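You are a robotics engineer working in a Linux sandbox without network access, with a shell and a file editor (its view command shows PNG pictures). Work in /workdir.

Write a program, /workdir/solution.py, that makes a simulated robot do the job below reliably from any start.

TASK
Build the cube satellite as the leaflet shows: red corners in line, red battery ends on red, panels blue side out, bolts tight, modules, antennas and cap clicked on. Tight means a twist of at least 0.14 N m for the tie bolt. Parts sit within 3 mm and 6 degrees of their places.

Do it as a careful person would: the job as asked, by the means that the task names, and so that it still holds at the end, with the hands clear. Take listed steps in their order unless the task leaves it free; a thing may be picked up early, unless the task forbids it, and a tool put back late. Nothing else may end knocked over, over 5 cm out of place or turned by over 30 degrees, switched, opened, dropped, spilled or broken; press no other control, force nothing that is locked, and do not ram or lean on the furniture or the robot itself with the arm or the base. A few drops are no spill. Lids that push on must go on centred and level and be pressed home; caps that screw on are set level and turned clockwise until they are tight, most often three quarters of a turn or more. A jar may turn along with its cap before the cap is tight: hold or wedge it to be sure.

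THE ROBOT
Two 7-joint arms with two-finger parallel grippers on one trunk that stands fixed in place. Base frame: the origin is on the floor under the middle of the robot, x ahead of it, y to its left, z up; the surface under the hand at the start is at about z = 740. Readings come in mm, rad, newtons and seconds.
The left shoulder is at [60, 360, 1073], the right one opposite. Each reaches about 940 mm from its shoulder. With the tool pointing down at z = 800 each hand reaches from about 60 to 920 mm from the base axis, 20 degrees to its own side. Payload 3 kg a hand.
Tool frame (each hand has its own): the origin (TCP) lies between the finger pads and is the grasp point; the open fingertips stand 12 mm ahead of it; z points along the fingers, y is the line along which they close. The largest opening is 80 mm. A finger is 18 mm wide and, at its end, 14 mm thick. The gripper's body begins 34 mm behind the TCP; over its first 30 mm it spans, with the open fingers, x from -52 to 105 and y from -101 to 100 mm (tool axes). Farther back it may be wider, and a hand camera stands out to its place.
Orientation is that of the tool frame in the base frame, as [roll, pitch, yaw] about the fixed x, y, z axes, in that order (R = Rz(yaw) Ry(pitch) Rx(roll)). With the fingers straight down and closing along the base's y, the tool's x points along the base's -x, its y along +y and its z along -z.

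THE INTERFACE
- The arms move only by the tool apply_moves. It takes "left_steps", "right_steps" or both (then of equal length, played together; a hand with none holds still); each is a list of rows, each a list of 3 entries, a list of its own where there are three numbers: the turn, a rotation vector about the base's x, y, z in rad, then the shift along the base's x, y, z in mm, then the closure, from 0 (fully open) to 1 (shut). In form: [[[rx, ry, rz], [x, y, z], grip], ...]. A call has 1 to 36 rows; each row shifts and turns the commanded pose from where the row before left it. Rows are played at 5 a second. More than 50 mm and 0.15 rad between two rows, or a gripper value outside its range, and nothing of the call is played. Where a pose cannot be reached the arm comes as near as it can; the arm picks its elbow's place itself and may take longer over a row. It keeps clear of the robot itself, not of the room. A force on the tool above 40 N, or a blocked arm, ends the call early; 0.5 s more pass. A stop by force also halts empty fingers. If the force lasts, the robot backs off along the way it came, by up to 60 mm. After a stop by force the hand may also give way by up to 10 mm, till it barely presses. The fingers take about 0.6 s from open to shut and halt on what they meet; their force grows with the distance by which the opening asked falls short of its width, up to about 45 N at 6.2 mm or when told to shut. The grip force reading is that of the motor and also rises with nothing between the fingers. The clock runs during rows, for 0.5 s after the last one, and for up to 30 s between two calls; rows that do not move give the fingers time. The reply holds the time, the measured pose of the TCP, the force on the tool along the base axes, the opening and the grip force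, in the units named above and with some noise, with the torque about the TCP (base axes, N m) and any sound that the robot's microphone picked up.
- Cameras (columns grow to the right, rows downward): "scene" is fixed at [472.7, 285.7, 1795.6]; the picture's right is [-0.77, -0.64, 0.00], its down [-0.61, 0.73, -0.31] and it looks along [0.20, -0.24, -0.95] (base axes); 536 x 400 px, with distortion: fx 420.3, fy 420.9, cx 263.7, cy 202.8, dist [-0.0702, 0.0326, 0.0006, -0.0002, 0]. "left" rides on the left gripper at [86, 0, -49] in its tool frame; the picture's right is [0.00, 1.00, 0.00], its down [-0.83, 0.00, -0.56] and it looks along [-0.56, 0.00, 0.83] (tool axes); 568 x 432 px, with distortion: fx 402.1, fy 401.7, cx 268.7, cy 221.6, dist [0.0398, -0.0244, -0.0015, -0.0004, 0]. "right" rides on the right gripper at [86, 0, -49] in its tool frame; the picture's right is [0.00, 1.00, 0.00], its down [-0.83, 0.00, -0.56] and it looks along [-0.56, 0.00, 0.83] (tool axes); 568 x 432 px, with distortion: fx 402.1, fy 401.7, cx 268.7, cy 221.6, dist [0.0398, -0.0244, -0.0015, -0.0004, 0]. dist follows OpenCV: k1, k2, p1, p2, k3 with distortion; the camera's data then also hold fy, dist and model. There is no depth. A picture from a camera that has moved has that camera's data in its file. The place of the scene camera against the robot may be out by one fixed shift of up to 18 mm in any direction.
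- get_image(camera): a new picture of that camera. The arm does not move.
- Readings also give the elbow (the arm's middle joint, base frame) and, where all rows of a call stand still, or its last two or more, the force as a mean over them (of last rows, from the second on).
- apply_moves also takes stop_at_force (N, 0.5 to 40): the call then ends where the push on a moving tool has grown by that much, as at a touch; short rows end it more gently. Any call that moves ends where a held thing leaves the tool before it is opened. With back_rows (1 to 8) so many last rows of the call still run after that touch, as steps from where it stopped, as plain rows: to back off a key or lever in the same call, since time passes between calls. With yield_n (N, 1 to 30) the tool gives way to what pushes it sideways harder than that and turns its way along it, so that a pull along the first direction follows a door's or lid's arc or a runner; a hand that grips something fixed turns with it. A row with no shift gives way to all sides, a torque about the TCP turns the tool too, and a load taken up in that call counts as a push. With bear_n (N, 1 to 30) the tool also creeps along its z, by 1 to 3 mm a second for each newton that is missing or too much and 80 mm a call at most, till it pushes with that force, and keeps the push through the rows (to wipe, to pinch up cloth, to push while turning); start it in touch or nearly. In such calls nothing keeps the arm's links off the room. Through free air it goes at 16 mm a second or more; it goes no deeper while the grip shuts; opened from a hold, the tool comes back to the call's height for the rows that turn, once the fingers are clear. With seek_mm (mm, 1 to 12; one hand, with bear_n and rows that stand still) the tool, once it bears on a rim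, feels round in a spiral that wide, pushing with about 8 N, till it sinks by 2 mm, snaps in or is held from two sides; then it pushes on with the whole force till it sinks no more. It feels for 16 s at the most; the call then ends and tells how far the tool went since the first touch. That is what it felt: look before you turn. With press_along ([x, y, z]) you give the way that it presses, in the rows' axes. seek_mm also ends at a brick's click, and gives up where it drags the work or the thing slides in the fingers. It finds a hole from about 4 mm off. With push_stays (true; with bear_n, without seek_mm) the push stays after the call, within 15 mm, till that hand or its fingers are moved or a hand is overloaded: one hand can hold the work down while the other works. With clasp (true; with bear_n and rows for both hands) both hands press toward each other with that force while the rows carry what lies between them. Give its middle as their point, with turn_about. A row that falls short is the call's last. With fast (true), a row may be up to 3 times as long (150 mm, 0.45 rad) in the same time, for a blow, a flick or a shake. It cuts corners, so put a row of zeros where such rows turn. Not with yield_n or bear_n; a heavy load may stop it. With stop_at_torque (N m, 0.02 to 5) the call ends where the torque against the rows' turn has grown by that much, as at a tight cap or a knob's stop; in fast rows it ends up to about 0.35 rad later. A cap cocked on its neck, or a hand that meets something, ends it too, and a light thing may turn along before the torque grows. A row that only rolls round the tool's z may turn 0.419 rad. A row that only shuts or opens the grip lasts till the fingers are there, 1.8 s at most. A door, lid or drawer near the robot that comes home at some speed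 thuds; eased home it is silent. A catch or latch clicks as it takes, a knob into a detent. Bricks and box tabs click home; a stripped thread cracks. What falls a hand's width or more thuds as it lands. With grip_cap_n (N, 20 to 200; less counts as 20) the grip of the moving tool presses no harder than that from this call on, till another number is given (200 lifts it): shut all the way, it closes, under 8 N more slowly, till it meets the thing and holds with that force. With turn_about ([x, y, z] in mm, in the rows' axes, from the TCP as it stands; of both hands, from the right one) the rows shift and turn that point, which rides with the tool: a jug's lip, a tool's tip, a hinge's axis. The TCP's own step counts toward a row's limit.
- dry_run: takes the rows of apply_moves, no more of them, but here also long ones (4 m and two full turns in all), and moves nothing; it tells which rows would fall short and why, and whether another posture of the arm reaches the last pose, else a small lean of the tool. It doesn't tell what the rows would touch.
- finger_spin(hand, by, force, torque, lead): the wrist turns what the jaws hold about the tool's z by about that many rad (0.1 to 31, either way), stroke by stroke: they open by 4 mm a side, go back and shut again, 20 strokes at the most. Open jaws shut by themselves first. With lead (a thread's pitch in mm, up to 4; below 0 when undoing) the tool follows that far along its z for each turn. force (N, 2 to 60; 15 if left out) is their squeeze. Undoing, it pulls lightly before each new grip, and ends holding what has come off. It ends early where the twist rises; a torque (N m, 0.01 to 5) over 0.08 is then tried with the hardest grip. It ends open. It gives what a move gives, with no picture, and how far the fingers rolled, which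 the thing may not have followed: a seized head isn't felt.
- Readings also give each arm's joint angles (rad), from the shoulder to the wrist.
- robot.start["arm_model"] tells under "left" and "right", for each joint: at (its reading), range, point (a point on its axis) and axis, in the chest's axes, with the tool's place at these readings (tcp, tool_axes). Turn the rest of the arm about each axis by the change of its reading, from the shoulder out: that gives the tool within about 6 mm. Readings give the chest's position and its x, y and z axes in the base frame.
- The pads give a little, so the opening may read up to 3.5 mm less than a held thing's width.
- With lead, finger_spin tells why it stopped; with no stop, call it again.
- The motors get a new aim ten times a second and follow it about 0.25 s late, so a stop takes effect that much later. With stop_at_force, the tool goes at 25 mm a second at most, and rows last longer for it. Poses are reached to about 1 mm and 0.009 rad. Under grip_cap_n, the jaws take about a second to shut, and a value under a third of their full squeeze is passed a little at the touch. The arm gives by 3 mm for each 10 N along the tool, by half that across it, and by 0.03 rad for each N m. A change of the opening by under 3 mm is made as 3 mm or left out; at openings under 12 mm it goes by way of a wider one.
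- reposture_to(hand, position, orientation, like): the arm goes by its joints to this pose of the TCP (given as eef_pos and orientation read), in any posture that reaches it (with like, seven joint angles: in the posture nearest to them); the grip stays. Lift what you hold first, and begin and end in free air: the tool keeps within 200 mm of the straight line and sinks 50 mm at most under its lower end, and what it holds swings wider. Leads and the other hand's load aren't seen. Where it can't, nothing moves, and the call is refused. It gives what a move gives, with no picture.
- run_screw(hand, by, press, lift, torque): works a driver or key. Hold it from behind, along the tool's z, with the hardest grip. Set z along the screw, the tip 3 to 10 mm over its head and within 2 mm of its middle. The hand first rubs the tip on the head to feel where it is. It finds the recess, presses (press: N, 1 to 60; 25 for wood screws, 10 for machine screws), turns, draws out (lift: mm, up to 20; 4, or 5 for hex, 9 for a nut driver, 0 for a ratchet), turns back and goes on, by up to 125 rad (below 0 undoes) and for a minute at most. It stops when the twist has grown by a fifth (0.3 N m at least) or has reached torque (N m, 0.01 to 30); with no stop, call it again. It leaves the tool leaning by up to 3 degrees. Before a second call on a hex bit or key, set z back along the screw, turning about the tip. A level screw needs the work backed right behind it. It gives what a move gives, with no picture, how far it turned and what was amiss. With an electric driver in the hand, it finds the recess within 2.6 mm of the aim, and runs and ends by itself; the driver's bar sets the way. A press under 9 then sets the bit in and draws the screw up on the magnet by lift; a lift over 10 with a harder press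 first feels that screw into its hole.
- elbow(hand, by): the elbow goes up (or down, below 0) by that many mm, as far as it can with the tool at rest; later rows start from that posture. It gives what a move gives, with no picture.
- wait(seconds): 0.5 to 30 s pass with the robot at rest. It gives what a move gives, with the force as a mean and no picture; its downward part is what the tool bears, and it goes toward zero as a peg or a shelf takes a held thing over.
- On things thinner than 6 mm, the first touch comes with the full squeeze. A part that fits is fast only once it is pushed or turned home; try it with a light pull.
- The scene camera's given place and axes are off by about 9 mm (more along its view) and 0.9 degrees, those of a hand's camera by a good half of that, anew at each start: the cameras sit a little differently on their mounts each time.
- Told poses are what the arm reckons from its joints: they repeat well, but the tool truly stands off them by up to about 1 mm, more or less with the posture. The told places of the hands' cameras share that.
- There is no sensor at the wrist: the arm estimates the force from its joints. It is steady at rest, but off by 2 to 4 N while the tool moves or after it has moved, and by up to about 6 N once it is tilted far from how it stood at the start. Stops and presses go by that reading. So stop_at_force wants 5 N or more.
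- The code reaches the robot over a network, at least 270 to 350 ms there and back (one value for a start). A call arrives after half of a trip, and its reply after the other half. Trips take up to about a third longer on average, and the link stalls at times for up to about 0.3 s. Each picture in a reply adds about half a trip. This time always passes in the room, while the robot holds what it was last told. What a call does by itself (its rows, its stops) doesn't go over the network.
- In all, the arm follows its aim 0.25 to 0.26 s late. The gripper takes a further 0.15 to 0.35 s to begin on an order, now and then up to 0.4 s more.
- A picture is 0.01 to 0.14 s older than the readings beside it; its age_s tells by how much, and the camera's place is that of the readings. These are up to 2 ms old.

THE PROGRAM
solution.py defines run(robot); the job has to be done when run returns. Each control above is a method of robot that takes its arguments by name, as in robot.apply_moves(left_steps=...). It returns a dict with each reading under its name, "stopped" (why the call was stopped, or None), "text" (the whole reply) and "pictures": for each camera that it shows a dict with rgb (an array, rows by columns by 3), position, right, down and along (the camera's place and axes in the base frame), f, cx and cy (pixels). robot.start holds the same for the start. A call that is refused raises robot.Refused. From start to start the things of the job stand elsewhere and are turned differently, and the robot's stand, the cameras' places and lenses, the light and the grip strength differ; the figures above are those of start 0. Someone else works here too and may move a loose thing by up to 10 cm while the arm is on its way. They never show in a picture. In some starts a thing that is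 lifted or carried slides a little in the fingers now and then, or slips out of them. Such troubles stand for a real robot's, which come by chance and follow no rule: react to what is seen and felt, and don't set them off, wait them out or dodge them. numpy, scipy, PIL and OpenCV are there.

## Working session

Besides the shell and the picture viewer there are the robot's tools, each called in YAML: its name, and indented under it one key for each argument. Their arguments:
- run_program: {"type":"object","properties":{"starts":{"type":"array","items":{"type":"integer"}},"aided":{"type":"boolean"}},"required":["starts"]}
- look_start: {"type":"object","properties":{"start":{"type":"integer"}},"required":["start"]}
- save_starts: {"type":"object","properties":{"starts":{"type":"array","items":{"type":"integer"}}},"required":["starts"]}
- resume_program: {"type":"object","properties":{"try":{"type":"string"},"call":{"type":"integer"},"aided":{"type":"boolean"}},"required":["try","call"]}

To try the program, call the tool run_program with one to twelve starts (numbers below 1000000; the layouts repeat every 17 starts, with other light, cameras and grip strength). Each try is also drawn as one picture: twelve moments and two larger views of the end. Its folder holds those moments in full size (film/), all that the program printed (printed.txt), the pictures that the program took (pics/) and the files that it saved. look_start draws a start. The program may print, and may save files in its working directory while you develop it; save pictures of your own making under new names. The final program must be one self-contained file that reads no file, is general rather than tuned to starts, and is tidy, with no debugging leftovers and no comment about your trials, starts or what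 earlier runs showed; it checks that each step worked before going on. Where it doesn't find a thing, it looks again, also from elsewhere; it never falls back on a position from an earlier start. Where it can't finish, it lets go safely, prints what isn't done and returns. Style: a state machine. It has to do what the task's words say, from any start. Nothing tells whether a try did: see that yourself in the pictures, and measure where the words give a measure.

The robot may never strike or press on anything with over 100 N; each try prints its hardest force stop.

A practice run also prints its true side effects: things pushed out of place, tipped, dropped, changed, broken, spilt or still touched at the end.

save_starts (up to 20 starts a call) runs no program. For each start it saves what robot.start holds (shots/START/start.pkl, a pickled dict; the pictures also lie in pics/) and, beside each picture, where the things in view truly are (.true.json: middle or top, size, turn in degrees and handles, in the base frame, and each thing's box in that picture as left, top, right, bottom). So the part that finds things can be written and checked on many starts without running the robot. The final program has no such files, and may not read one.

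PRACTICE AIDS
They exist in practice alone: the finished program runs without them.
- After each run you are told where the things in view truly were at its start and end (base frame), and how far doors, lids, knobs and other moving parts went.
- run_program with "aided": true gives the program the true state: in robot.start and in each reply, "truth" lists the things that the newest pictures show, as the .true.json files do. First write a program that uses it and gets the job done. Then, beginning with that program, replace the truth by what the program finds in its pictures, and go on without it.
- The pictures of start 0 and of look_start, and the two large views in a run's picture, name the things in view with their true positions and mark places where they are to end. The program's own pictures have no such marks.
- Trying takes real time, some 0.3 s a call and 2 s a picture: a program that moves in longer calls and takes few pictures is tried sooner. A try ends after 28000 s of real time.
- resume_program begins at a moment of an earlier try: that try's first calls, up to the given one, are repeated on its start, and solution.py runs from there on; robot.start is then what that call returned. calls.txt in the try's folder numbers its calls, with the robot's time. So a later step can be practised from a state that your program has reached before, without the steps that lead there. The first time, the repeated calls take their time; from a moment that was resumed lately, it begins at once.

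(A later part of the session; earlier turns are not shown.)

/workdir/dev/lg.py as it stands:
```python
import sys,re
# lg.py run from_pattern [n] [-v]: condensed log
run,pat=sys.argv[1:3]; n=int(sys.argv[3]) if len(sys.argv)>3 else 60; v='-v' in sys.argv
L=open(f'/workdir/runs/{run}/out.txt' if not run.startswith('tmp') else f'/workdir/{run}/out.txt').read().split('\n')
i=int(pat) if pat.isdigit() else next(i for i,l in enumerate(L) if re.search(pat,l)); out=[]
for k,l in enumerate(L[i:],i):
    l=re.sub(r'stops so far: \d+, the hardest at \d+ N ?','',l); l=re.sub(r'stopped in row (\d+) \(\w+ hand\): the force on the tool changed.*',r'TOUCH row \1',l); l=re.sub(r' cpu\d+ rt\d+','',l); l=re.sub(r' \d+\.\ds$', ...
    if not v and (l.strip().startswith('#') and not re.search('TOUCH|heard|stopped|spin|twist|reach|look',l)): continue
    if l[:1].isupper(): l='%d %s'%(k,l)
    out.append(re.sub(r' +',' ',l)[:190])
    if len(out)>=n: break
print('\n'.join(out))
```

run_program:
  starts: [40,41,42,43,44,45,46,47,48,49,50,51]
  aided: true

```text
start 40: the program ran to its end; ended at 2421 s after 835 calls; force stops 0; side effects: cs panel2 on the floor; cs bolt2 on the floor; picture: runs/036_start40/film.png
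truly, at the start (base frame, mm): yellow battery deck middle [648.0, 261.0, 757.0], turned -115.0 degrees; green computer deck middle [645.0, 460.0, 757.0], turned -102.0 degrees; blue radio deck middle [804.0, 275.0, 757.0], turned -105.0 degrees; top plate middle [802.0, 457.0, 751.0], turned -112.0 degrees; battery cell middle [609.0, -70.0, 755.0], turned -90.0 degrees; battery cell middle [651.0, -70.0, 755.0], turned -90.0 degrees; solar panel middle [820.0, -124.0, 785.0], turned -90.0 degrees; solar panel middle [820.0, -216.0, 785.0], turned -90.0 degrees; solar panel middle [868.0, -124.0, 785.0], turned -90.0 degrees; solar panel middle [870.0, -216.0, 785.0], turned -90.0 degrees; orange plug in module middle [618.0, -161.0, 750.0], turned -110.0 degrees; purple plug in module middle [668.0, -262.0, 750.0], turned -78.0 degrees; tie bolt middle [730.0, -50.0, 800.0], turned -90.0 degrees; tie bolt middle [730.0, -94.0, 800.0], turned -90.0 degrees; tie bolt middle [730.0, -138.0, 800.0], turned -90.0 degrees; tie bolt middle [730.0, -182.0, 800.0], turned -90.0 degrees
truly, at the end (base frame, mm): yellow battery deck middle [770.0, 100.0, 779.0], turned -90.0 degrees; green computer deck middle [770.0, 100.0, 807.0], turned -90.0 degrees; blue radio deck middle [770.0, 100.0, 835.0], turned -90.0 degrees; top plate middle [770.0, 100.0, 857.0], turned -90.0 degrees; battery cell middle [742.0, 100.0, 774.0], turned -90.0 degrees; solar panel middle [771.0, 147.0, 803.0], turned 180.0 degrees; solar panel middle [721.0, 11.0, 1.0], turned -133.0 degrees; orange plug in module middle [744.0, 100.0, 804.0], turned -90.0 degrees; purple plug in module middle [744.0, 100.0, 832.0], turned -90.0 degrees; tie bolt middle [813.0, 143.0, 817.0], turned 81.0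 degrees; tie bolt middle [813.0, 57.0, 812.0], turned 149.0 degrees; tie bolt middle [727.0, 57.0, 817.0], turned 120.0 degrees; whip antenna middle [733.0, 100.0, 890.0], turned 122.0 degrees; whip antenna middle [807.0, 100.0, 890.0], turned 133.0 degrees; lens cap middle [770.0, 100.0, 864.0], turned 130.0 degrees
Stopped: no grip takes the panel to its place
Stopped: no grip takes the bolt to its place
The satellite is built.
t2421 rt6274 blocked {'orange': 5, 'purple': 2, 'panel': 35, 'bolt': 2} | mishaps {'panel:the panel does not go in': 1, 'panel:forced': 2, 'panel:no grip takes the panel to its place': 4, 'SKIPPED panel': 1, 'bolt:forced': 3, 'bolt:no grip takes the bolt to its place': 4, 'bolt:the bolt is not where it was': 1, 'SKIPPED bolt': 1}

start 41: the program ran to its end; ended at 2518 s after 987 calls; force stops 0; side effects: cs bolt0 on the floor; picture: runs/036_start41/film.png
truly, at the start (base frame, mm): yellow battery deck middle [660.0, 297.0, 757.0], turned -66.0 degrees; green computer deck middle [673.0, 433.0, 757.0], turned -91.0 degrees; blue radio deck middle [871.0, 262.0, 757.0], turned -83.0 degrees; top plate middle [852.0, 421.0, 751.0], turned -113.0 degrees; battery cell middle [609.0, -70.0, 755.0], turned -90.0 degrees; battery cell middle [652.0, -66.0, 755.0], turned -90.0 degrees; solar panel middle [820.0, -124.0, 785.0], turned -90.0 degrees; solar panel middle [820.0, -216.0, 785.0], turned -90.0 degrees; solar panel middle [868.0, -124.0, 785.0], turned -90.0 degrees; solar panel middle [870.0, -216.0, 785.0], turned -90.0 degrees; orange plug in module middle [644.0, -184.0, 750.0], turned -90.0 degrees; purple plug in module middle [600.0, -232.0, 750.0], turned -111.0 degrees; tie bolt middle [730.0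, -50.0, 800.0], turned -90.0 degrees; tie bolt middle [730.0, -94.0, 800.0], turned -90.0 degrees; tie bolt middle [730.0, -138.0, 800.0], turned -90.0 degrees; tie bolt middle [730.0, -182.0, 800.0], turned -90.0 degrees
truly, at the end (base frame, mm): yellow battery deck middle [770.0, 100.0, 779.0], turned -90.0 degrees; green computer deck middle [770.0, 100.0, 807.0], turned -90.0 degrees; blue radio deck middle [770.0, 100.0, 835.0], turned -90.0 degrees; top plate middle [770.0, 100.0, 857.0], turned -90.0 degrees; solar panel middle [626.0, 237.0, 741.0], turned -1.0 degrees; solar panel middle [724.0, 100.0, 803.0], turned -90.0 degrees; tie bolt middle [432.0, 562.0, 7.0], turned 42.0 degrees; tie bolt middle [813.0, 143.0, 817.0], turned 0.0 degrees; tie bolt middle [813.0, 57.0, 812.0], turned 87.0 degrees; tie bolt middle [727.0, 57.0, 817.0], turned 59.0 degrees; whip antenna middle [733.0, 100.0, 890.0], turned 11.0 degrees; whip antenna middle [807.0, 100.0, 890.0], turned 135.0 degrees; lens cap middle [770.0, 100.0, 864.0], turned 95.0 degrees
Stopped: no grip takes the panel to its place
Stopped: no grip takes the bolt to its place
The satellite is built.
t2518 rt6237 blocked {'yellow': 3, 'cell': 5, 'green': 5, 'orange': 16, 'blue': 35, 'purple': 3, 'panel': 1, 'antenna': 1} | mishaps {':the cradle is not where it seemed': 1, 'yellow deck:the yellow deck is not where it was': 1, 'orange module:stopped in row 19 (left hand): the held thing': 1, 'blue deck:the blue deck does not go in': 1, 'panel:forced': 2, 'panel:a panel is not down in its grooves': 1, 'panel:stopped in row 5 (left hand): the held thing ': 1, 'panel:no grip takes the panel to its place': 1, 'SKIPPED panel': 1, 'top plate:stopped in row 10 (left hand): the held thing': 1, 'bolt:forced':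 1, 'bolt:the bolt is not where it was': 1, 'bolt:no grip takes the bolt to its place': 4, 'SKIPPED bolt': 1, 'antenna:stopped in row 28 (right hand): the held thin': 1}

start 42: the program ran to its end; ended at 2258 s after 1084 calls; force stops 0; side effects: none; picture: runs/036_start42/film.png
truly, at the start (base frame, mm): yellow battery deck middle [651.0, 302.0, 757.0], turned -92.0 degrees; green computer deck middle [646.0, 447.0, 757.0], turned -88.0 degrees; blue radio deck middle [789.0, 280.0, 757.0], turned -81.0 degrees; top plate middle [844.0, 417.0, 751.0], turned -109.0 degrees; battery cell middle [609.0, -70.0, 755.0], turned -90.0 degrees; battery cell middle [651.0, -70.0, 755.0], turned -90.0 degrees; solar panel middle [820.0, -124.0, 785.0], turned -90.0 degrees; solar panel middle [820.0, -216.0, 785.0], turned -90.0 degrees; solar panel middle [868.0, -124.0, 785.0], turned -90.0 degrees; solar panel middle [870.0, -216.0, 785.0], turned -90.0 degrees; orange plug in module middle [663.0, -194.0, 750.0], turned -70.0 degrees; purple plug in module middle [616.0, -194.0, 750.0], turned -118.0 degrees; tie bolt middle [730.0, -50.0, 800.0], turned -90.0 degrees; tie bolt middle [730.0, -94.0, 800.0], turned -90.0 degrees; tie bolt middle [730.0, -138.0, 800.0], turned -90.0 degrees; tie bolt middle [730.0, -182.0, 800.0], turned -90.0 degrees
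truly, at the end (base frame, mm): yellow battery deck middle [770.0, 99.0, 779.0], turned -90.0 degrees; green computer deck middle [770.0, 99.0, 807.0], turned -90.0 degrees; blue radio deck middle [770.0, 99.0, 835.0], turned -90.0 degrees; top plate middle [770.0, 99.0, 857.0], turned -90.0 degrees; solar panel middle [724.0, 100.0, 803.0], turned -90.0 degrees; solar panel middle [823.0, -124.0, 785.0], turned -90.0 degrees; tie bolt middle [813.0, 143.0, 817.0], turned 90.0 degrees; tie bolt middle [813.0, 57.0, 812.0], turned -105.0 degrees; tie bolt middle [727.0, 143.0, 817.0], turned 120.0 degrees; tie bolt middle [727.0, 57.0, 817.0], turned 60.0 degrees; whip antenna middle [733.0, 99.0, 890.0], turned 112.0 degrees; whip antenna middle [807.0, 99.0, 890.0], turned 135.0 degrees; lens cap middle [770.0, 99.0, 864.0], turned -35.0 degrees
Stopped: the panel does not go in
The satellite is built.
t2258 rt4637 blocked {'yellow': 2, 'panel': 165} | mishaps {'yellow deck:the yellow deck is not where it was': 1, 'panel:forced': 1, 'panel:the panel does not go in': 5, 'SKIPPED panel': 1, 'panel:no grip takes the panel to its place': 1}

start 43: the program ran to its end; ended at 1630 s after 617 calls; force stops 0; side effects: none; picture: runs/036_start43/film.png
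truly, at the start (base frame, mm): yellow battery deck middle [631.0, 300.0, 757.0], turned -75.0 degrees; green computer deck middle [635.0, 472.0, 757.0], turned -116.0 degrees; blue radio deck middle [775.0, 294.0, 757.0], turned -108.0 degrees; top plate middle [863.0, 459.0, 751.0], turned -88.0 degrees; battery cell middle [609.0, -70.0, 755.0], turned -90.0 degrees; battery cell middle [651.0, -70.0, 755.0], turned -90.0 degrees; solar panel middle [820.0, -124.0, 785.0], turned -90.0 degrees; solar panel middle [820.0, -216.0, 785.0], turned -90.0 degrees; solar panel middle [868.0, -124.0, 785.0], turned -90.0 degrees; solar panel middle [870.0, -216.0, 785.0], turned -90.0 degrees; orange plug in module middle [670.0, -178.0, 750.0], turned -120.0 degrees; purple plug in module middle [577.0, -233.0, 750.0], turned -90.0 degrees; tie bolt middle [730.0, -50.0, 800.0], turned -90.0 degrees; tie bolt middle [730.0, -94.0, 800.0], turned -90.0 degrees; tie bolt middle [730.0, -138.0, 800.0], turned -90.0 degrees; tie bolt middle [730.0, -182.0, 800.0], turned -90.0 degrees
truly, at the end (base frame, mm): yellow battery deck middle [770.0, 100.0, 779.0], turned -90.0 degrees; green computer deck middle [770.0, 100.0, 807.0], turned -90.0 degrees; blue radio deck middle [770.0, 100.0, 835.0], turned -90.0 degrees; top plate middle [770.0, 100.0, 857.0], turned -90.0 degrees; solar panel middle [771.0, -221.0, 753.0], turned 122.0 degrees; solar panel middle [724.0, 99.0, 803.0], turned -90.0 degrees; solar panel middle [770.0, 53.0, 803.0], turned 0.0 degrees; tie bolt middle [813.0, 143.0, 817.0], turned 90.0 degrees; tie bolt middle [910.0, 36.0, 784.0], turned -111.0 degrees; tie bolt middle [727.0, 57.0, 817.0], turned 60.0 degrees; tie bolt middle [813.0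, 57.0, 812.0], turned 35.0 degrees; whip antenna middle [733.0, 99.0, 890.0], turned 130.0 degrees; whip antenna middle [807.0, 100.0, 890.0], turned 134.0 degrees; lens cap middle [770.0, 100.0, 864.0], turned 108.0 degrees
Stopped: no grip takes the panel to its place
Stopped: no grip takes the bolt to its place
The satellite is built.
t1630 rt3344 blocked {'cap': 2} | mishaps {'orange module:the orange module is not where it was': 1, 'panel:forced': 1, 'panel:no grip takes the panel to its place': 4, 'SKIPPED panel': 1, 'bolt:forced': 2, 'bolt:no grip takes the bolt to its place': 4, 'SKIPPED bolt': 1}

start 44: the program ran to its end; ended at 1784 s after 668 calls; force stops 1, the hardest at 40 N; side effects: cs bolt1 on the floor; picture: runs/036_start44/film.png
truly, at the start (base frame, mm): yellow battery deck middle [656.0, 300.0, 757.0], turned -74.0 degrees; green computer deck middle [682.0, 449.0, 757.0], turned -98.0 degrees; blue radio deck middle [872.0, 267.0, 757.0], turned -78.0 degrees; top plate middle [822.0, 429.0, 751.0], turned -117.0 degrees; battery cell middle [609.0, -70.0, 755.0], turned -90.0 degrees; battery cell middle [651.0, -69.0, 755.0], turned -88.0 degrees; solar panel middle [820.0, -124.0, 785.0], turned -90.0 degrees; solar panel middle [820.0, -216.0, 785.0], turned -90.0 degrees; solar panel middle [868.0, -124.0, 785.0], turned -90.0 degrees; solar panel middle [870.0, -216.0, 785.0], turned -90.0 degrees; orange plug in module middle [682.0, -181.0, 750.0], turned -76.0 degrees; purple plug in module middle [632.0, -184.0, 750.0], turned -90.0 degrees; tie bolt middle [730.0, -50.0, 800.0], turned -90.0 degrees; tie bolt middle [730.0, -94.0, 800.0], turned -90.0 degrees; tie bolt middle [730.0, -138.0,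 800.0], turned -90.0 degrees; tie bolt middle [730.0, -182.0, 800.0], turned -90.0 degrees
truly, at the end (base frame, mm): blue radio deck middle [770.0, 100.0, 835.0], turned -90.0 degrees; top plate middle [770.0, 100.0, 857.0], turned -90.0 degrees; tie bolt middle [813.0, 143.0, 817.0], turned 75.0 degrees; tie bolt middle [813.0, 57.0, 812.0], turned -61.0 degrees; whip antenna middle [807.0, 100.0, 890.0], turned 135.0 degrees; lens cap middle [770.0, 100.0, 864.0], turned -70.0 degrees
Stopped: no grip takes the bolt to its place
The satellite is built.
t1784 rt4256 blocked {'purple': 1} | mishaps {'panel:forced': 1, 'bolt:forced': 1, 'bolt:the bolt is not where it was': 1, 'bolt:no grip takes the bolt to its place': 4, 'SKIPPED bolt': 1}

start 45: the program ran to its end; ended at 2120 s after 730 calls; force stops 0; side effects: none; picture: runs/036_start45/film.png
truly, at the start (base frame, mm): yellow battery deck middle [675.0, 286.0, 757.0], turned -100.0 degrees; green computer deck middle [671.0, 440.0, 757.0], turned -110.0 degrees; blue radio deck middle [882.0, 250.0, 757.0], turned -93.0 degrees; top plate middle [825.0, 467.0, 751.0], turned -63.0 degrees; battery cell middle [609.0, -70.0, 755.0], turned -90.0 degrees; battery cell middle [651.0, -70.0, 755.0], turned -90.0 degrees; solar panel middle [820.0, -124.0, 785.0], turned -90.0 degrees; solar panel middle [820.0, -216.0, 785.0], turned -90.0 degrees; solar panel middle [868.0, -124.0, 785.0], turned -90.0 degrees; solar panel middle [870.0, -216.0, 785.0], turned -90.0 degrees; orange plug in module middle [617.0, -170.0, 750.0], turned -113.0 degrees; purple plug in module middle [660.0, -239.0, 750.0], turned -127.0 degrees; tie bolt middle [730.0, -50.0, 800.0], turned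 -90.0 degrees; tie bolt middle [730.0, -94.0, 800.0], turned -90.0 degrees; tie bolt middle [730.0, -138.0, 800.0], turned -90.0 degrees; tie bolt middle [730.0, -182.0, 800.0], turned -90.0 degrees
truly, at the end (base frame, mm): yellow battery deck middle [770.0, 100.0, 779.0], turned -90.0 degrees; green computer deck middle [770.0, 100.0, 807.0], turned -90.0 degrees; blue radio deck middle [770.0, 100.0, 835.0], turned -90.0 degrees; top plate middle [770.0, 100.0, 857.0], turned -90.0 degrees; solar panel middle [724.0, 100.0, 803.0], turned -90.0 degrees; solar panel middle [770.0, 54.0, 803.0], turned 0.0 degrees; solar panel middle [804.0, 2.0, 752.0], turned -172.0 degrees; tie bolt middle [813.0, 143.0, 817.0], turned 75.0 degrees; tie bolt middle [813.0, 57.0, 812.0], turned 87.0 degrees; tie bolt middle [727.0, 57.0, 817.0], turned 58.0 degrees; whip antenna middle [807.0, 100.0, 890.0], turned 135.0 degrees; lens cap middle [770.0, 100.0, 864.0], turned 156.0 degrees
Stopped: no grip takes the panel to its place
The satellite is built.
t2120 rt5843 blocked None | mishaps {'cell:stopped in row 1 (left hand): the held thing ': 1, 'panel:forced': 3, 'panel:no grip takes the panel to its place': 4, 'SKIPPED panel': 1, 'bolt:forced': 2, 'bolt:the hand did not arrive': 1, 'bolt:the bolt is not where it was': 1}

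start 46: the program ran to its end; ended at 1535 s after 619 calls; force stops 0; side effects: none; picture: runs/036_start46/film.png
truly, at the start (base frame, mm): yellow battery deck middle [681.0, 301.0, 757.0], turned -88.0 degrees; green computer deck middle [642.0, 420.0, 757.0], turned -91.0 degrees; blue radio deck middle [812.0, 276.0, 757.0], turned -90.0 degrees; top plate middle [799.0, 472.0, 751.0], turned -52.0 degrees; battery cell middle [609.0, -70.0, 755.0], turned -90.0 degrees; battery cell middle [651.0, -70.0, 755.0], turned -90.0 degrees; solar panel middle [820.0, -124.0, 785.0], turned -90.0 degrees; solar panel middle [820.0, -216.0, 785.0], turned -90.0 degrees; solar panel middle [868.0, -124.0, 785.0], turned -90.0 degrees; solar panel middle [870.0, -216.0, 785.0], turned -90.0 degrees; orange plug in module middle [676.0, -170.0, 750.0], turned -86.0 degrees; purple plug in module middle [684.0, -237.0, 750.0], turned -126.0 degrees; tie bolt middle [730.0, -50.0, 800.0], turned -90.0 degrees; tie bolt middle [730.0, -94.0, 800.0], turned -90.0 degrees; tie bolt middle [730.0, -138.0, 800.0], turned -90.0 degrees; tie bolt middle [730.0, -182.0, 800.0], turned -90.0 degrees
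truly, at the end (base frame, mm): yellow battery deck middle [770.0, 100.0, 779.0], turned -90.0 degrees; green computer deck middle [770.0, 100.0, 807.0], turned -90.0 degrees; blue radio deck middle [770.0, 100.0, 835.0], turned -90.0 degrees; top plate middle [770.0, 100.0, 857.0], turned -90.0 degrees; solar panel middle [770.0, 53.0, 803.0], turned 0.0 degrees; solar panel middle [724.0, 100.0, 803.0], turned -90.0 degrees; tie bolt middle [813.0, 143.0, 817.0], turned 75.0 degrees; tie bolt middle [813.0, 57.0, 812.0], turned 134.0 degrees; tie bolt middle [727.0, 57.0, 817.0], turned 120.0 degrees; tie bolt middle [727.0, 143.0, 817.0], turned 84.0 degrees; whip antenna middle [734.0, 100.0, 890.0], turned 120.0 degrees; whip antenna middle [808.0, 100.0, 890.0], turned 135.0 degrees; lens cap middle [770.0, 100.0, 864.0], turned -105.0 degrees
The satellite is built.
t1535 rt3432 blocked {'orange': 2} | mishaps {'blue deck:the fingers met something above the blue deck': 1, 'panel:forced': 1, 'bolt:forced': 2}

start 47: the program ran to its end; ended at 1494 s after 588 calls; force stops 0; side effects: none; picture: runs/036_start47/film.png
truly, at the start (base frame, mm): yellow battery deck middle [620.0, 245.0, 757.0], turned -87.0 degrees; green computer deck middle [636.0, 376.0, 757.0], turned -107.0 degrees; blue radio deck middle [817.0, 328.0, 757.0], turned -83.0 degrees; top plate middle [860.0, 460.0, 751.0], turned -100.0 degrees; battery cell middle [609.0, -70.0, 755.0], turned -90.0 degrees; battery cell middle [651.0, -70.0, 755.0], turned -90.0 degrees; solar panel middle [820.0, -124.0, 785.0], turned -90.0 degrees; solar panel middle [820.0, -216.0, 785.0], turned -90.0 degrees; solar panel middle [868.0, -124.0, 785.0], turned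 -90.0 degrees; solar panel middle [870.0, -216.0, 785.0], turned -90.0 degrees; orange plug in module middle [623.0, -183.0, 750.0], turned -58.0 degrees; purple plug in module middle [598.0, -232.0, 750.0], turned -84.0 degrees; tie bolt middle [730.0, -50.0, 800.0], turned -90.0 degrees; tie bolt middle [730.0, -94.0, 800.0], turned -90.0 degrees; tie bolt middle [730.0, -138.0, 800.0], turned -90.0 degrees; tie bolt middle [730.0, -182.0, 800.0], turned -90.0 degrees
truly, at the end (base frame, mm): yellow battery deck middle [770.0, 100.0, 779.0], turned -90.0 degrees; green computer deck middle [770.0, 100.0, 807.0], turned -90.0 degrees; blue radio deck middle [770.0, 100.0, 835.0], turned -90.0 degrees; top plate middle [770.0, 100.0, 857.0], turned -90.0 degrees; solar panel middle [724.0, 99.0, 803.0], turned -90.0 degrees; solar panel middle [770.0, 146.0, 803.0], turned -180.0 degrees; tie bolt middle [813.0, 143.0, 817.0], turned 90.0 degrees; tie bolt middle [813.0, 57.0, 812.0], turned -76.0 degrees; tie bolt middle [727.0, 143.0, 817.0], turned 120.0 degrees; tie bolt middle [727.0, 57.0, 817.0], turned 76.0 degrees; whip antenna middle [733.0, 100.0, 890.0], turned 120.0 degrees; whip antenna middle [807.0, 99.0, 890.0], turned 135.0 degrees; lens cap middle [770.0, 100.0, 864.0], turned 133.0 degrees
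The satellite is built.
t1494 rt3318 blocked {'orange': 5, 'purple': 1, 'antenna': 4} | mishaps {'panel:forced': 2, 'bolt:forced': 1}

start 48: the program ran to its end; ended at 2085 s after 862 calls; force stops 0; side effects: none; picture: runs/036_start48/film.png
truly, at the start (base frame, mm): yellow battery deck middle [666.0, 258.0, 757.0], turned -85.0 degrees; green computer deck middle [631.0, 471.0, 757.0], turned -106.0 degrees; blue radio deck middle [819.0, 249.0, 757.0], turned -99.0 degrees; top plate middle [801.0, 480.0, 751.0], turned -55.0 degrees; battery cell middle [609.0, -70.0, 755.0], turned -90.0 degrees; battery cell middle [651.0, -70.0, 755.0], turned -90.0 degrees; solar panel middle [820.0, -124.0, 785.0], turned -90.0 degrees; solar panel middle [820.0, -216.0, 785.0], turned -90.0 degrees; solar panel middle [868.0, -124.0, 785.0], turned -90.0 degrees; solar panel middle [870.0, -216.0, 785.0], turned -90.0 degrees; orange plug in module middle [677.0, -211.0, 750.0], turned -80.0 degrees; purple plug in module middle [581.0, -225.0, 750.0], turned -78.0 degrees; tie bolt middle [730.0, -50.0, 800.0], turned -90.0 degrees; tie bolt middle [730.0, -94.0, 800.0], turned -90.0 degrees; tie bolt middle [730.0, -138.0, 800.0], turned -90.0 degrees; tie bolt middle [730.0, -182.0, 800.0], turned -90.0 degrees
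truly, at the end (base frame, mm): yellow battery deck middle [770.0, 100.0, 779.0], turned -90.0 degrees; green computer deck middle [770.0, 100.0, 807.0], turned -90.0 degrees; blue radio deck middle [770.0, 100.0, 835.0], turned -90.0 degrees; top plate middle [770.0, 100.0, 857.0], turned -90.0 degrees; solar panel middle [655.0, -374.0, 741.0], turned -90.0 degrees; solar panel middle [771.0, 53.0, 803.0], turned 0.0 degrees; solar panel middle [724.0, 100.0, 803.0], turned -90.0 degrees; tie bolt middle [813.0, 143.0, 817.0], turned 90.0 degrees; tie bolt middle [813.0, 57.0, 812.0], turned -106.0 degrees; tie bolt middle [727.0, 57.0, 817.0], turned 59.0 degrees; tie bolt middle [727.0, 143.0, 817.0], turned -25.0 degrees; whip antenna middle [733.0, 100.0, 890.0], turned 121.0 degrees; whip antenna middle [807.0, 100.0, 890.0], turned 134.0 degrees; lens cap middle [770.0, 100.0, 864.0], turned -53.0 degrees
Stopped: the panel does not go in
Stopped: no grip takes the bolt to its place
The satellite is built.
t2085 rt5288 blocked {'orange': 2, 'panel': 66} | mishaps {'green deck:the green deck is not where it was': 1, 'panel:the panel does not go in': 2, 'SKIPPED panel': 1, 'bolt:forced': 1, 'bolt:the hand did not arrive': 1, 'bolt:the fingers missed the bolt': 1, 'bolt:no grip takes the bolt to its place': 1, 'SKIPPED bolt': 1}

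start 49: the program ran to its end; ended at 2652 s after 809 calls; force stops 0; side effects: cs bolt2 on the floor; picture: runs/036_start49/film.png
truly, at the start (base frame, mm): yellow battery deck middle [647.0, 253.0, 757.0], turned -91.0 degrees; green computer deck middle [712.0, 468.0, 757.0], turned -114.0 degrees; blue radio deck middle [772.0, 287.0, 757.0], turned -90.0 degrees; top plate middle [935.0, 420.0, 751.0], turned -106.0 degrees; battery cell middle [609.0, -70.0, 755.0], turned -90.0 degrees; battery cell middle [651.0, -70.0, 755.0], turned -90.0 degrees; solar panel middle [820.0, -124.0, 785.0], turned -90.0 degrees; solar panel middle [820.0, -216.0, 785.0], turned -90.0 degrees; solar panel middle [868.0, -124.0, 785.0], turned -90.0 degrees; solar panel middle [870.0, -216.0, 785.0], turned -90.0 degrees; orange plug in module middle [650.0, -180.0, 750.0], turned -107.0 degrees; purple plug in module middle [613.0, -145.0, 750.0], turned -94.0 degrees; tie bolt middle [730.0, -50.0, 800.0], turned -90.0 degrees; tie bolt middle [730.0, -94.0, 800.0], turned -90.0 degrees; tie bolt middle [730.0, -138.0, 800.0], turned -90.0 degrees; tie bolt middle [730.0, -182.0, 800.0], turned -90.0 degrees
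truly, at the end (base frame, mm): yellow battery deck middle [770.0, 100.0, 779.0], turned -90.0 degrees; green computer deck middle [770.0, 100.0, 807.0], turned -90.0 degrees; blue radio deck middle [770.0, 100.0, 835.0], turned -90.0 degrees; top plate middle [770.0, 100.0, 857.0], turned -90.0 degrees; solar panel middle [724.0, 100.0, 803.0], turned -90.0 degrees; solar panel middle [770.0, 146.0, 803.0], turned -180.0 degrees; solar panel middle [867.0, -124.0, 785.0], turned -90.0 degrees; solar panel middle [770.0, 53.0, 803.0], turned 0.0 degrees; tie bolt middle [813.0, 143.0, 817.0], turned 76.0 degrees; tie bolt middle [813.0, 57.0, 812.0], turned -73.0 degrees; tie bolt middle [276.0, 15.0, 32.0], turned -123.0 degrees; tie bolt middle [727.0, 57.0, 817.0], turned 120.0 degrees; whip antenna middle [699.0, 83.0, 771.0], turned 156.0 degrees; whip antenna middle [807.0, 100.0, 890.0], turned 136.0 degrees; lens cap middle [770.0, 100.0, 864.0], turned 178.0 degrees
Stopped: no grip takes the panel to its place
Stopped: no grip takes the bolt to its place
Stopped: stopped in row 8 (right hand): the held thing left the tool; the commanded pose is now the measured one
The satellite is built.
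t2652 rt6555 blocked None | mishaps {'green deck:stopped in row 6 (left hand): the held thing ': 1, 'panel:stopped in row 7 (right hand): the held thing': 1, 'panel:no grip takes the panel to its place': 4, 'panel:the panel is not where it was': 1, 'SKIPPED panel': 1, 'bolt:stopped in row 11 (right hand): the held thin': 1, 'bolt:no grip takes the bolt to its place': 3, 'bolt:the bolt is not where it was': 2, 'SKIPPED bolt': 1, 'antenna:stopped in row 8 (right hand): the held thing': 1, 'SKIPPED antenna': 1}

start 50: the program ran to its end; ended at 2350 s after 737 calls; force stops 3, the hardest at 40 N; side effects: none; picture: runs/036_start50/film.png
truly, at the start (base frame, mm): yellow battery deck middle [621.0, 214.0, 757.0], turned -89.0 degrees; green computer deck middle [645.0, 437.0, 757.0], turned -90.0 degrees; blue radio deck middle [877.0, 263.0, 757.0], turned -79.0 degrees; top plate middle [855.0, 443.0, 751.0], turned -58.0 degrees; battery cell middle [609.0, -70.0, 755.0], turned -90.0 degrees; battery cell middle [651.0, -70.0, 755.0], turned -90.0 degrees; solar panel middle [820.0, -124.0, 785.0], turned -90.0 degrees; solar panel middle [820.0, -216.0, 785.0], turned -90.0 degrees; solar panel middle [868.0, -124.0, 785.0], turned -90.0 degrees; solar panel middle [870.0, -216.0, 785.0], turned -90.0 degrees; orange plug in module middle [678.0, -148.0, 750.0], turned -65.0 degrees; purple plug in module middle [605.0, -220.0, 750.0], turned -128.0 degrees; tie bolt middle [730.0, -50.0, 800.0], turned -90.0 degrees; tie bolt middle [730.0, -94.0, 800.0], turned -90.0 degrees; tie bolt middle [730.0, -138.0, 800.0], turned -90.0 degrees; tie bolt middle [730.0, -182.0, 800.0], turned -90.0 degrees
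truly, at the end (base frame, mm): yellow battery deck middle [770.0, 100.0, 779.0], turned -90.0 degrees; green computer deck middle [771.0, 100.0, 807.0], turned -90.0 degrees; blue radio deck middle [771.0, 100.0, 835.0], turned -90.0 degrees; top plate middle [771.0, 100.0, 857.0], turned -90.0 degrees; solar panel middle [724.0, 100.0, 803.0], turned -90.0 degrees; solar panel middle [770.0, 53.0, 803.0], turned 180.0 degrees; tie bolt middle [813.0, 143.0, 817.0], turned 75.0 degrees; tie bolt middle [813.0, 57.0, 812.0], turned -100.0 degrees; tie bolt middle [727.0, 57.0, 817.0], turned 164.0 degrees; tie bolt middle [727.0, 143.0, 817.0], turned 120.0 degrees; whip antenna middle [734.0, 100.0, 890.0], turned 120.0 degrees; whip antenna middle [808.0, 100.0, 890.0], turned 135.0 degrees; lens cap middle [771.0, 100.0, 864.0], turned 147.0 degrees
Stopped: the hand did not arrive
The satellite is built.
t2350 rt6064 blocked None | mishaps {'panel:forced': 3, 'panel:the hand did not arrive': 6, 'SKIPPED panel': 1, 'bolt:forced': 1}

start 51: the program ran to its end; ended at 1673 s after 656 calls; force stops 0; side effects: none; picture: runs/036_start51/film.png
truly, at the start (base frame, mm): yellow battery deck middle [623.0, 272.0, 757.0], turned -95.0 degrees; green computer deck middle [648.0, 419.0, 757.0], turned -77.0 degrees; blue radio deck middle [795.0, 279.0, 757.0], turned -98.0 degrees; top plate middle [797.0, 415.0, 751.0], turned -91.0 degrees; battery cell middle [609.0, -70.0, 755.0], turned -90.0 degrees; battery cell middle [651.0, -70.0, 755.0], turned -90.0 degrees; solar panel middle [820.0, -124.0, 785.0], turned -90.0 degrees; solar panel middle [820.0, -216.0, 785.0], turned -90.0 degrees; solar panel middle [868.0, -124.0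, 785.0], turned -90.0 degrees; solar panel middle [870.0, -216.0, 785.0], turned -90.0 degrees; orange plug in module middle [689.0, -165.0, 750.0], turned -87.0 degrees; purple plug in module middle [618.0, -215.0, 750.0], turned -113.0 degrees; tie bolt middle [730.0, -50.0, 800.0], turned -90.0 degrees; tie bolt middle [730.0, -94.0, 800.0], turned -90.0 degrees; tie bolt middle [730.0, -138.0, 800.0], turned -90.0 degrees; tie bolt middle [730.0, -182.0, 800.0], turned -90.0 degrees
truly, at the end (base frame, mm): yellow battery deck middle [770.0, 100.0, 779.0], turned -90.0 degrees; green computer deck middle [770.0, 100.0, 807.0], turned -90.0 degrees; blue radio deck middle [770.0, 100.0, 835.0], turned -90.0 degrees; top plate middle [770.0, 100.0, 857.0], turned -90.0 degrees; solar panel middle [723.0, 100.0, 803.0], turned -90.0 degrees; solar panel middle [770.0, 54.0, 803.0], turned 0.0 degrees; tie bolt middle [813.0, 143.0, 817.0], turned 90.0 degrees; tie bolt middle [813.0, 57.0, 812.0], turned -77.0 degrees; tie bolt middle [727.0, 143.0, 817.0], turned 120.0 degrees; tie bolt middle [727.0, 57.0, 817.0], turned 46.0 degrees; whip antenna middle [733.0, 100.0, 890.0], turned 121.0 degrees; whip antenna middle [807.0, 100.0, 890.0], turned 135.0 degrees; lens cap middle [770.0, 100.0, 864.0], turned 149.0 degrees
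The satellite is built.
t1673 rt4062 blocked {'cell': 3, 'orange': 2, 'panel': 3} | mishaps {'yellow deck:the yellow deck is not where it was': 1, 'panel:forced': 1, 'bolt:forced': 1}
```

```bash
cd /workdir; n=$(grep -n "lowered BLOCKED" runs/036_start48/out.txt | sed -n 3p | cut -d: -f1); python3 dev/lg.py 036_start48 $((n-24)) 62 | cut -c1-175 | grep -v "^ *#.*look\|CHOOSE\|snap [0-9]\|search\|^[0-9]* LOWER"; grep -n "mount" runs/036_start4[0128]/out.txt | cut -c1-200
```

```text
553 PICK t470 tries 0 panel
 held (819.8 -214.0 751.6 y-0.0 t1.1) in hand [-18.35 -0.02 27.67] feeler 0
559 BRING t477 tries 0 panel
563 CARRY t491 tries 0 panel
565 ALIGN t494 tries 0 panel
 [200] track panel inhand d[0. 0. 0.1] a[-0.2 3. -0.3] e0.56 n52
 [201] track None (770.2 100.2 761.8 y-0.1 t0.1) e0.88 c0.59 n513 d[ 0.9 0.6 -0.2]
 held (772.9 145.9 854.8 y-90.3 t2.9) in hand [-16.84 -0.12 28.54] feeler 0
 truth [768.0, 145.0, 896.0] 180.0 0 mine [770.8 145.8 896.2]
 #243 r n8 f6 (769.6 146.4 919.0 y-180 l33) gap 1.8 gf 30 F [0, 2, 1] TOUCH row 7
 lowered BLOCKED h 82.7
 #245 r n8 f6 (768.5 147.1 919.2 y-180 l33) gap 1.8 gf 30 F [2, 2, 1] TOUCH row 6
 lowered BLOCKED h 100.7
582 ALIGN t507 tries 0 panel
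 [202] track panel inhand d[0.2 0. 0.1] a[-0.2 1.6 -0.3] e0.56 n52
 [203] track None (770.3 100.2 761.8 y-0.1 t0.1) e0.89 c0.61 n515 d[ 1.1 0.6 -0.2]
 held (768.5 146.1 854.6 y-90.0 t1.2) in hand [-17.67 -0.12 28.01] feeler 2
 truth [768.0, 145.0, 896.0] -180.0 3 mine [769.4 146.1 896. ]
 #251 r n8 f6 (769.6 147.2 919.6 y-180 l34) gap 1.8 gf 30 F [1, 1, -1] TOUCH row 8
 lowered BLOCKED h 83.3
 #253 r n8 f6 (769.9 147.4 919.4 y-180 l34) gap 1.8 gf 30 F [1, 1, -1] TOUCH row 7
 lowered BLOCKED h 83.1
 #255 r n8 f6 (768.6 146.1 919.9 y-180 l35) gap 1.8 gf 29 F [2, 2, 0] TOUCH row 4
 lowered BLOCKED h 83.6
 #257 r n8 f6 (769.7 147.0 919.4 y180 l34) gap 1.8 gf 30 F [0, 2, 1] TOUCH row 6
 lowered BLOCKED h 83.1
 #259 r n8 f6 (768.6 146.9 919.8 y-179 l35) gap 1.8 gf 30 F [2, 1, -1] TOUCH row 6
 lowered BLOCKED h 83.5
 #261 r n8 f6 (769.3 146.0 919.6 y-180 l34) gap 1.8 gf 30 F [2, 2, -1] TOUCH row 7
 lowered BLOCKED h 83.3
 #263 r n8 f6 (769.4 147.2 919.6 y-180 l34) gap 1.8 gf 30 F [1, 2, 0] TOUCH row 7
 lowered BLOCKED h 100.6
619 ALIGN t538 tries 0 panel
 [204] track panel inhand d[0.1 0. 0.1] a[-0.2 3.1 -0.3] e0.62 n52
 [205] track None (770.3 100.6 762.0 y-0.1 t0.1) e0.91 c0.59 n509 d[ 1. 1. -0.]
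 held (772.0 146.7 855.3 y-90.2 t1.4) in hand [-16.89 -0.11 28.51] feeler 9
 truth [768.0, 145.0, 896.0] 180.0 2 mine [771. 146.5 896.7]
 #269 r n8 f6 (768.5 146.5 918.6 y-180 l33) gap 1.8 gf 30 F [2, 1, 1] TOUCH row 7
 lowered BLOCKED h 82.1
 #271 r n8 f6 (770.0 147.2 918.7 y-180 l33) gap 1.8 gf 30 F [2, 1, 0] TOUCH row 7
 lowered BLOCKED h 82.2
 #273 r n8 f6 (768.8 147.1 919.0 y180 l33) gap 1.8 gf 30 F [0, 1, 1] TOUCH row 8
 lowered BLOCKED h 82.5
runs/036_start40/out.txt:56:  mount left [-2.51  3.18  5.72] [ 0.98  4.41 -1.51] jig (770.1 100.2 762.0 y0.1 t0.0) bias [0.   0.   0.19]
runs/036_start40/out.txt:57:  mount right [-2.87 -5.36  0.47] [ 6.37  0.64 -8.93] jig (770.1 100.2 762.0 y0.1 t0.0) bias [-0.7   1.26  0.25]
runs/036_start41/out.txt:50:  mount left [-1.38  4.5   9.2 ] [-15.11  -5.42  -0.08] jig (769.5 99.3 762.0 y-0.5 t0.0) bias [ 0.    0.   -1.69]
runs/036_start41/out.txt:51:  mount right [ 2.06  0.84 -8.53] [ 4.15  7.84 -3.79] jig (769.5 99.3 762.0 y-0.5 t0.0) bias [-0.74  0.62  0.02]
runs/036_start42/out.txt:53:  mount left [-1.17  1.12  9.46] [ 8.48 -4.25  0.51] jig (769.6 99.8 762.0 y-0.0 t0.0) bias [0.   0.   0.19]
runs/036_start42/out.txt:54:  mount right [ 4.06  2.17 -1.26] [ 7.69  3.68 -0.79] jig (769.6 99.8 762.0 y-0.0 t0.0) bias [-0.5   0.36  0.1 ]
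runs/036_start48/out.txt:56:  mount left [-2.5  -2.27 -4.84] [-1.93  0.99  5.75] jig (769.3 99.6 762.0 y-0.1 t0.0) bias [0.   0.   0.26]
runs/036_start48/out.txt:57:  mount right [-3.48 -4.39  1.66] [-11.61  -2.56  -1.07] jig (769.3 99.6 762.0 y-0.1 t0.0) bias [-0.52  2.21  0.36]
```

```bash
cd /workdir; ls runs | tail -15; wc -l src/*; cat dev/build.py; cat dev/lg.py
```

```text
035_start122
035_start123
035_start124
036_start40
036_start41
036_start42
036_start43
036_start44
036_start45
036_start46
036_start47
036_start48
036_start49
036_start50
036_start51
    88 src/a_geometry.py
   260 src/b_shapes.py
   395 src/c_vision.py
   162 src/d_arm.py
   199 src/e_parts.py
   306 src/f_world.py
    61 src/g_hands.py
   579 src/h_job.py
  2050 total
"""build.py [final | 'DEV dict source' | @file]"""
import glob,sys
src=''.join(open(f).read() for f in sorted(glob.glob('/workdir/src/[a-y]_*.py')))
arg=sys.argv[1] if len(sys.argv)>1 else '{}'
if arg!='final': src+='\n\n'+(open(arg[1:]).read() if arg[0]=='@' else 'DEV = '+arg)+'\n'+open('/workdir/dev/hooks.py').read()+(open('/workdir/dev/drop2.py').read()+'DEV["after"] = forced\n' if ' p=' in (open(arg[1:]).read() if arg[0]=='@' else arg)[-300:] else '')
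compile(src,'solution.py','exec'); open('/workdir/solution.py','w').write(src); print(len(src.splitlines()),'lines')
import sys,re
# lg.py run from_pattern [n] [-v]: condensed log
run,pat=sys.argv[1:3]; n=int(sys.argv[3]) if len(sys.argv)>3 else 60; v='-v' in sys.argv
L=open(f'/workdir/runs/{run}/out.txt' if not run.startswith('tmp') else f'/workdir/{run}/out.txt').read().split('\n')
i=int(pat) if pat.isdigit() else next(i for i,l in enumerate(L) if re.search(pat,l)); out=[]
for k,l in enumerate(L[i:],i):
    l=re.sub(r'stops so far: \d+, the hardest at \d+ N ?','',l); l=re.sub(r'stopped in row (\d+) \(\w+ hand\): the force on the tool changed.*',r'TOUCH row \1',l); l=re.sub(r' cpu\d+ rt\d+','',l); l=re.sub(r' \d+\.\ds$','',l)
    if not v and (l.strip().startswith('#') and not re.search('TOUCH|heard|stopped|spin|twist|reach|look',l)): continue
    if l[:1].isupper(): l='%d %s'%(k,l)
    out.append(re.sub(r' +',' ',l)[:190])
    if len(out)>=n: break
print('\n'.join(out))
```

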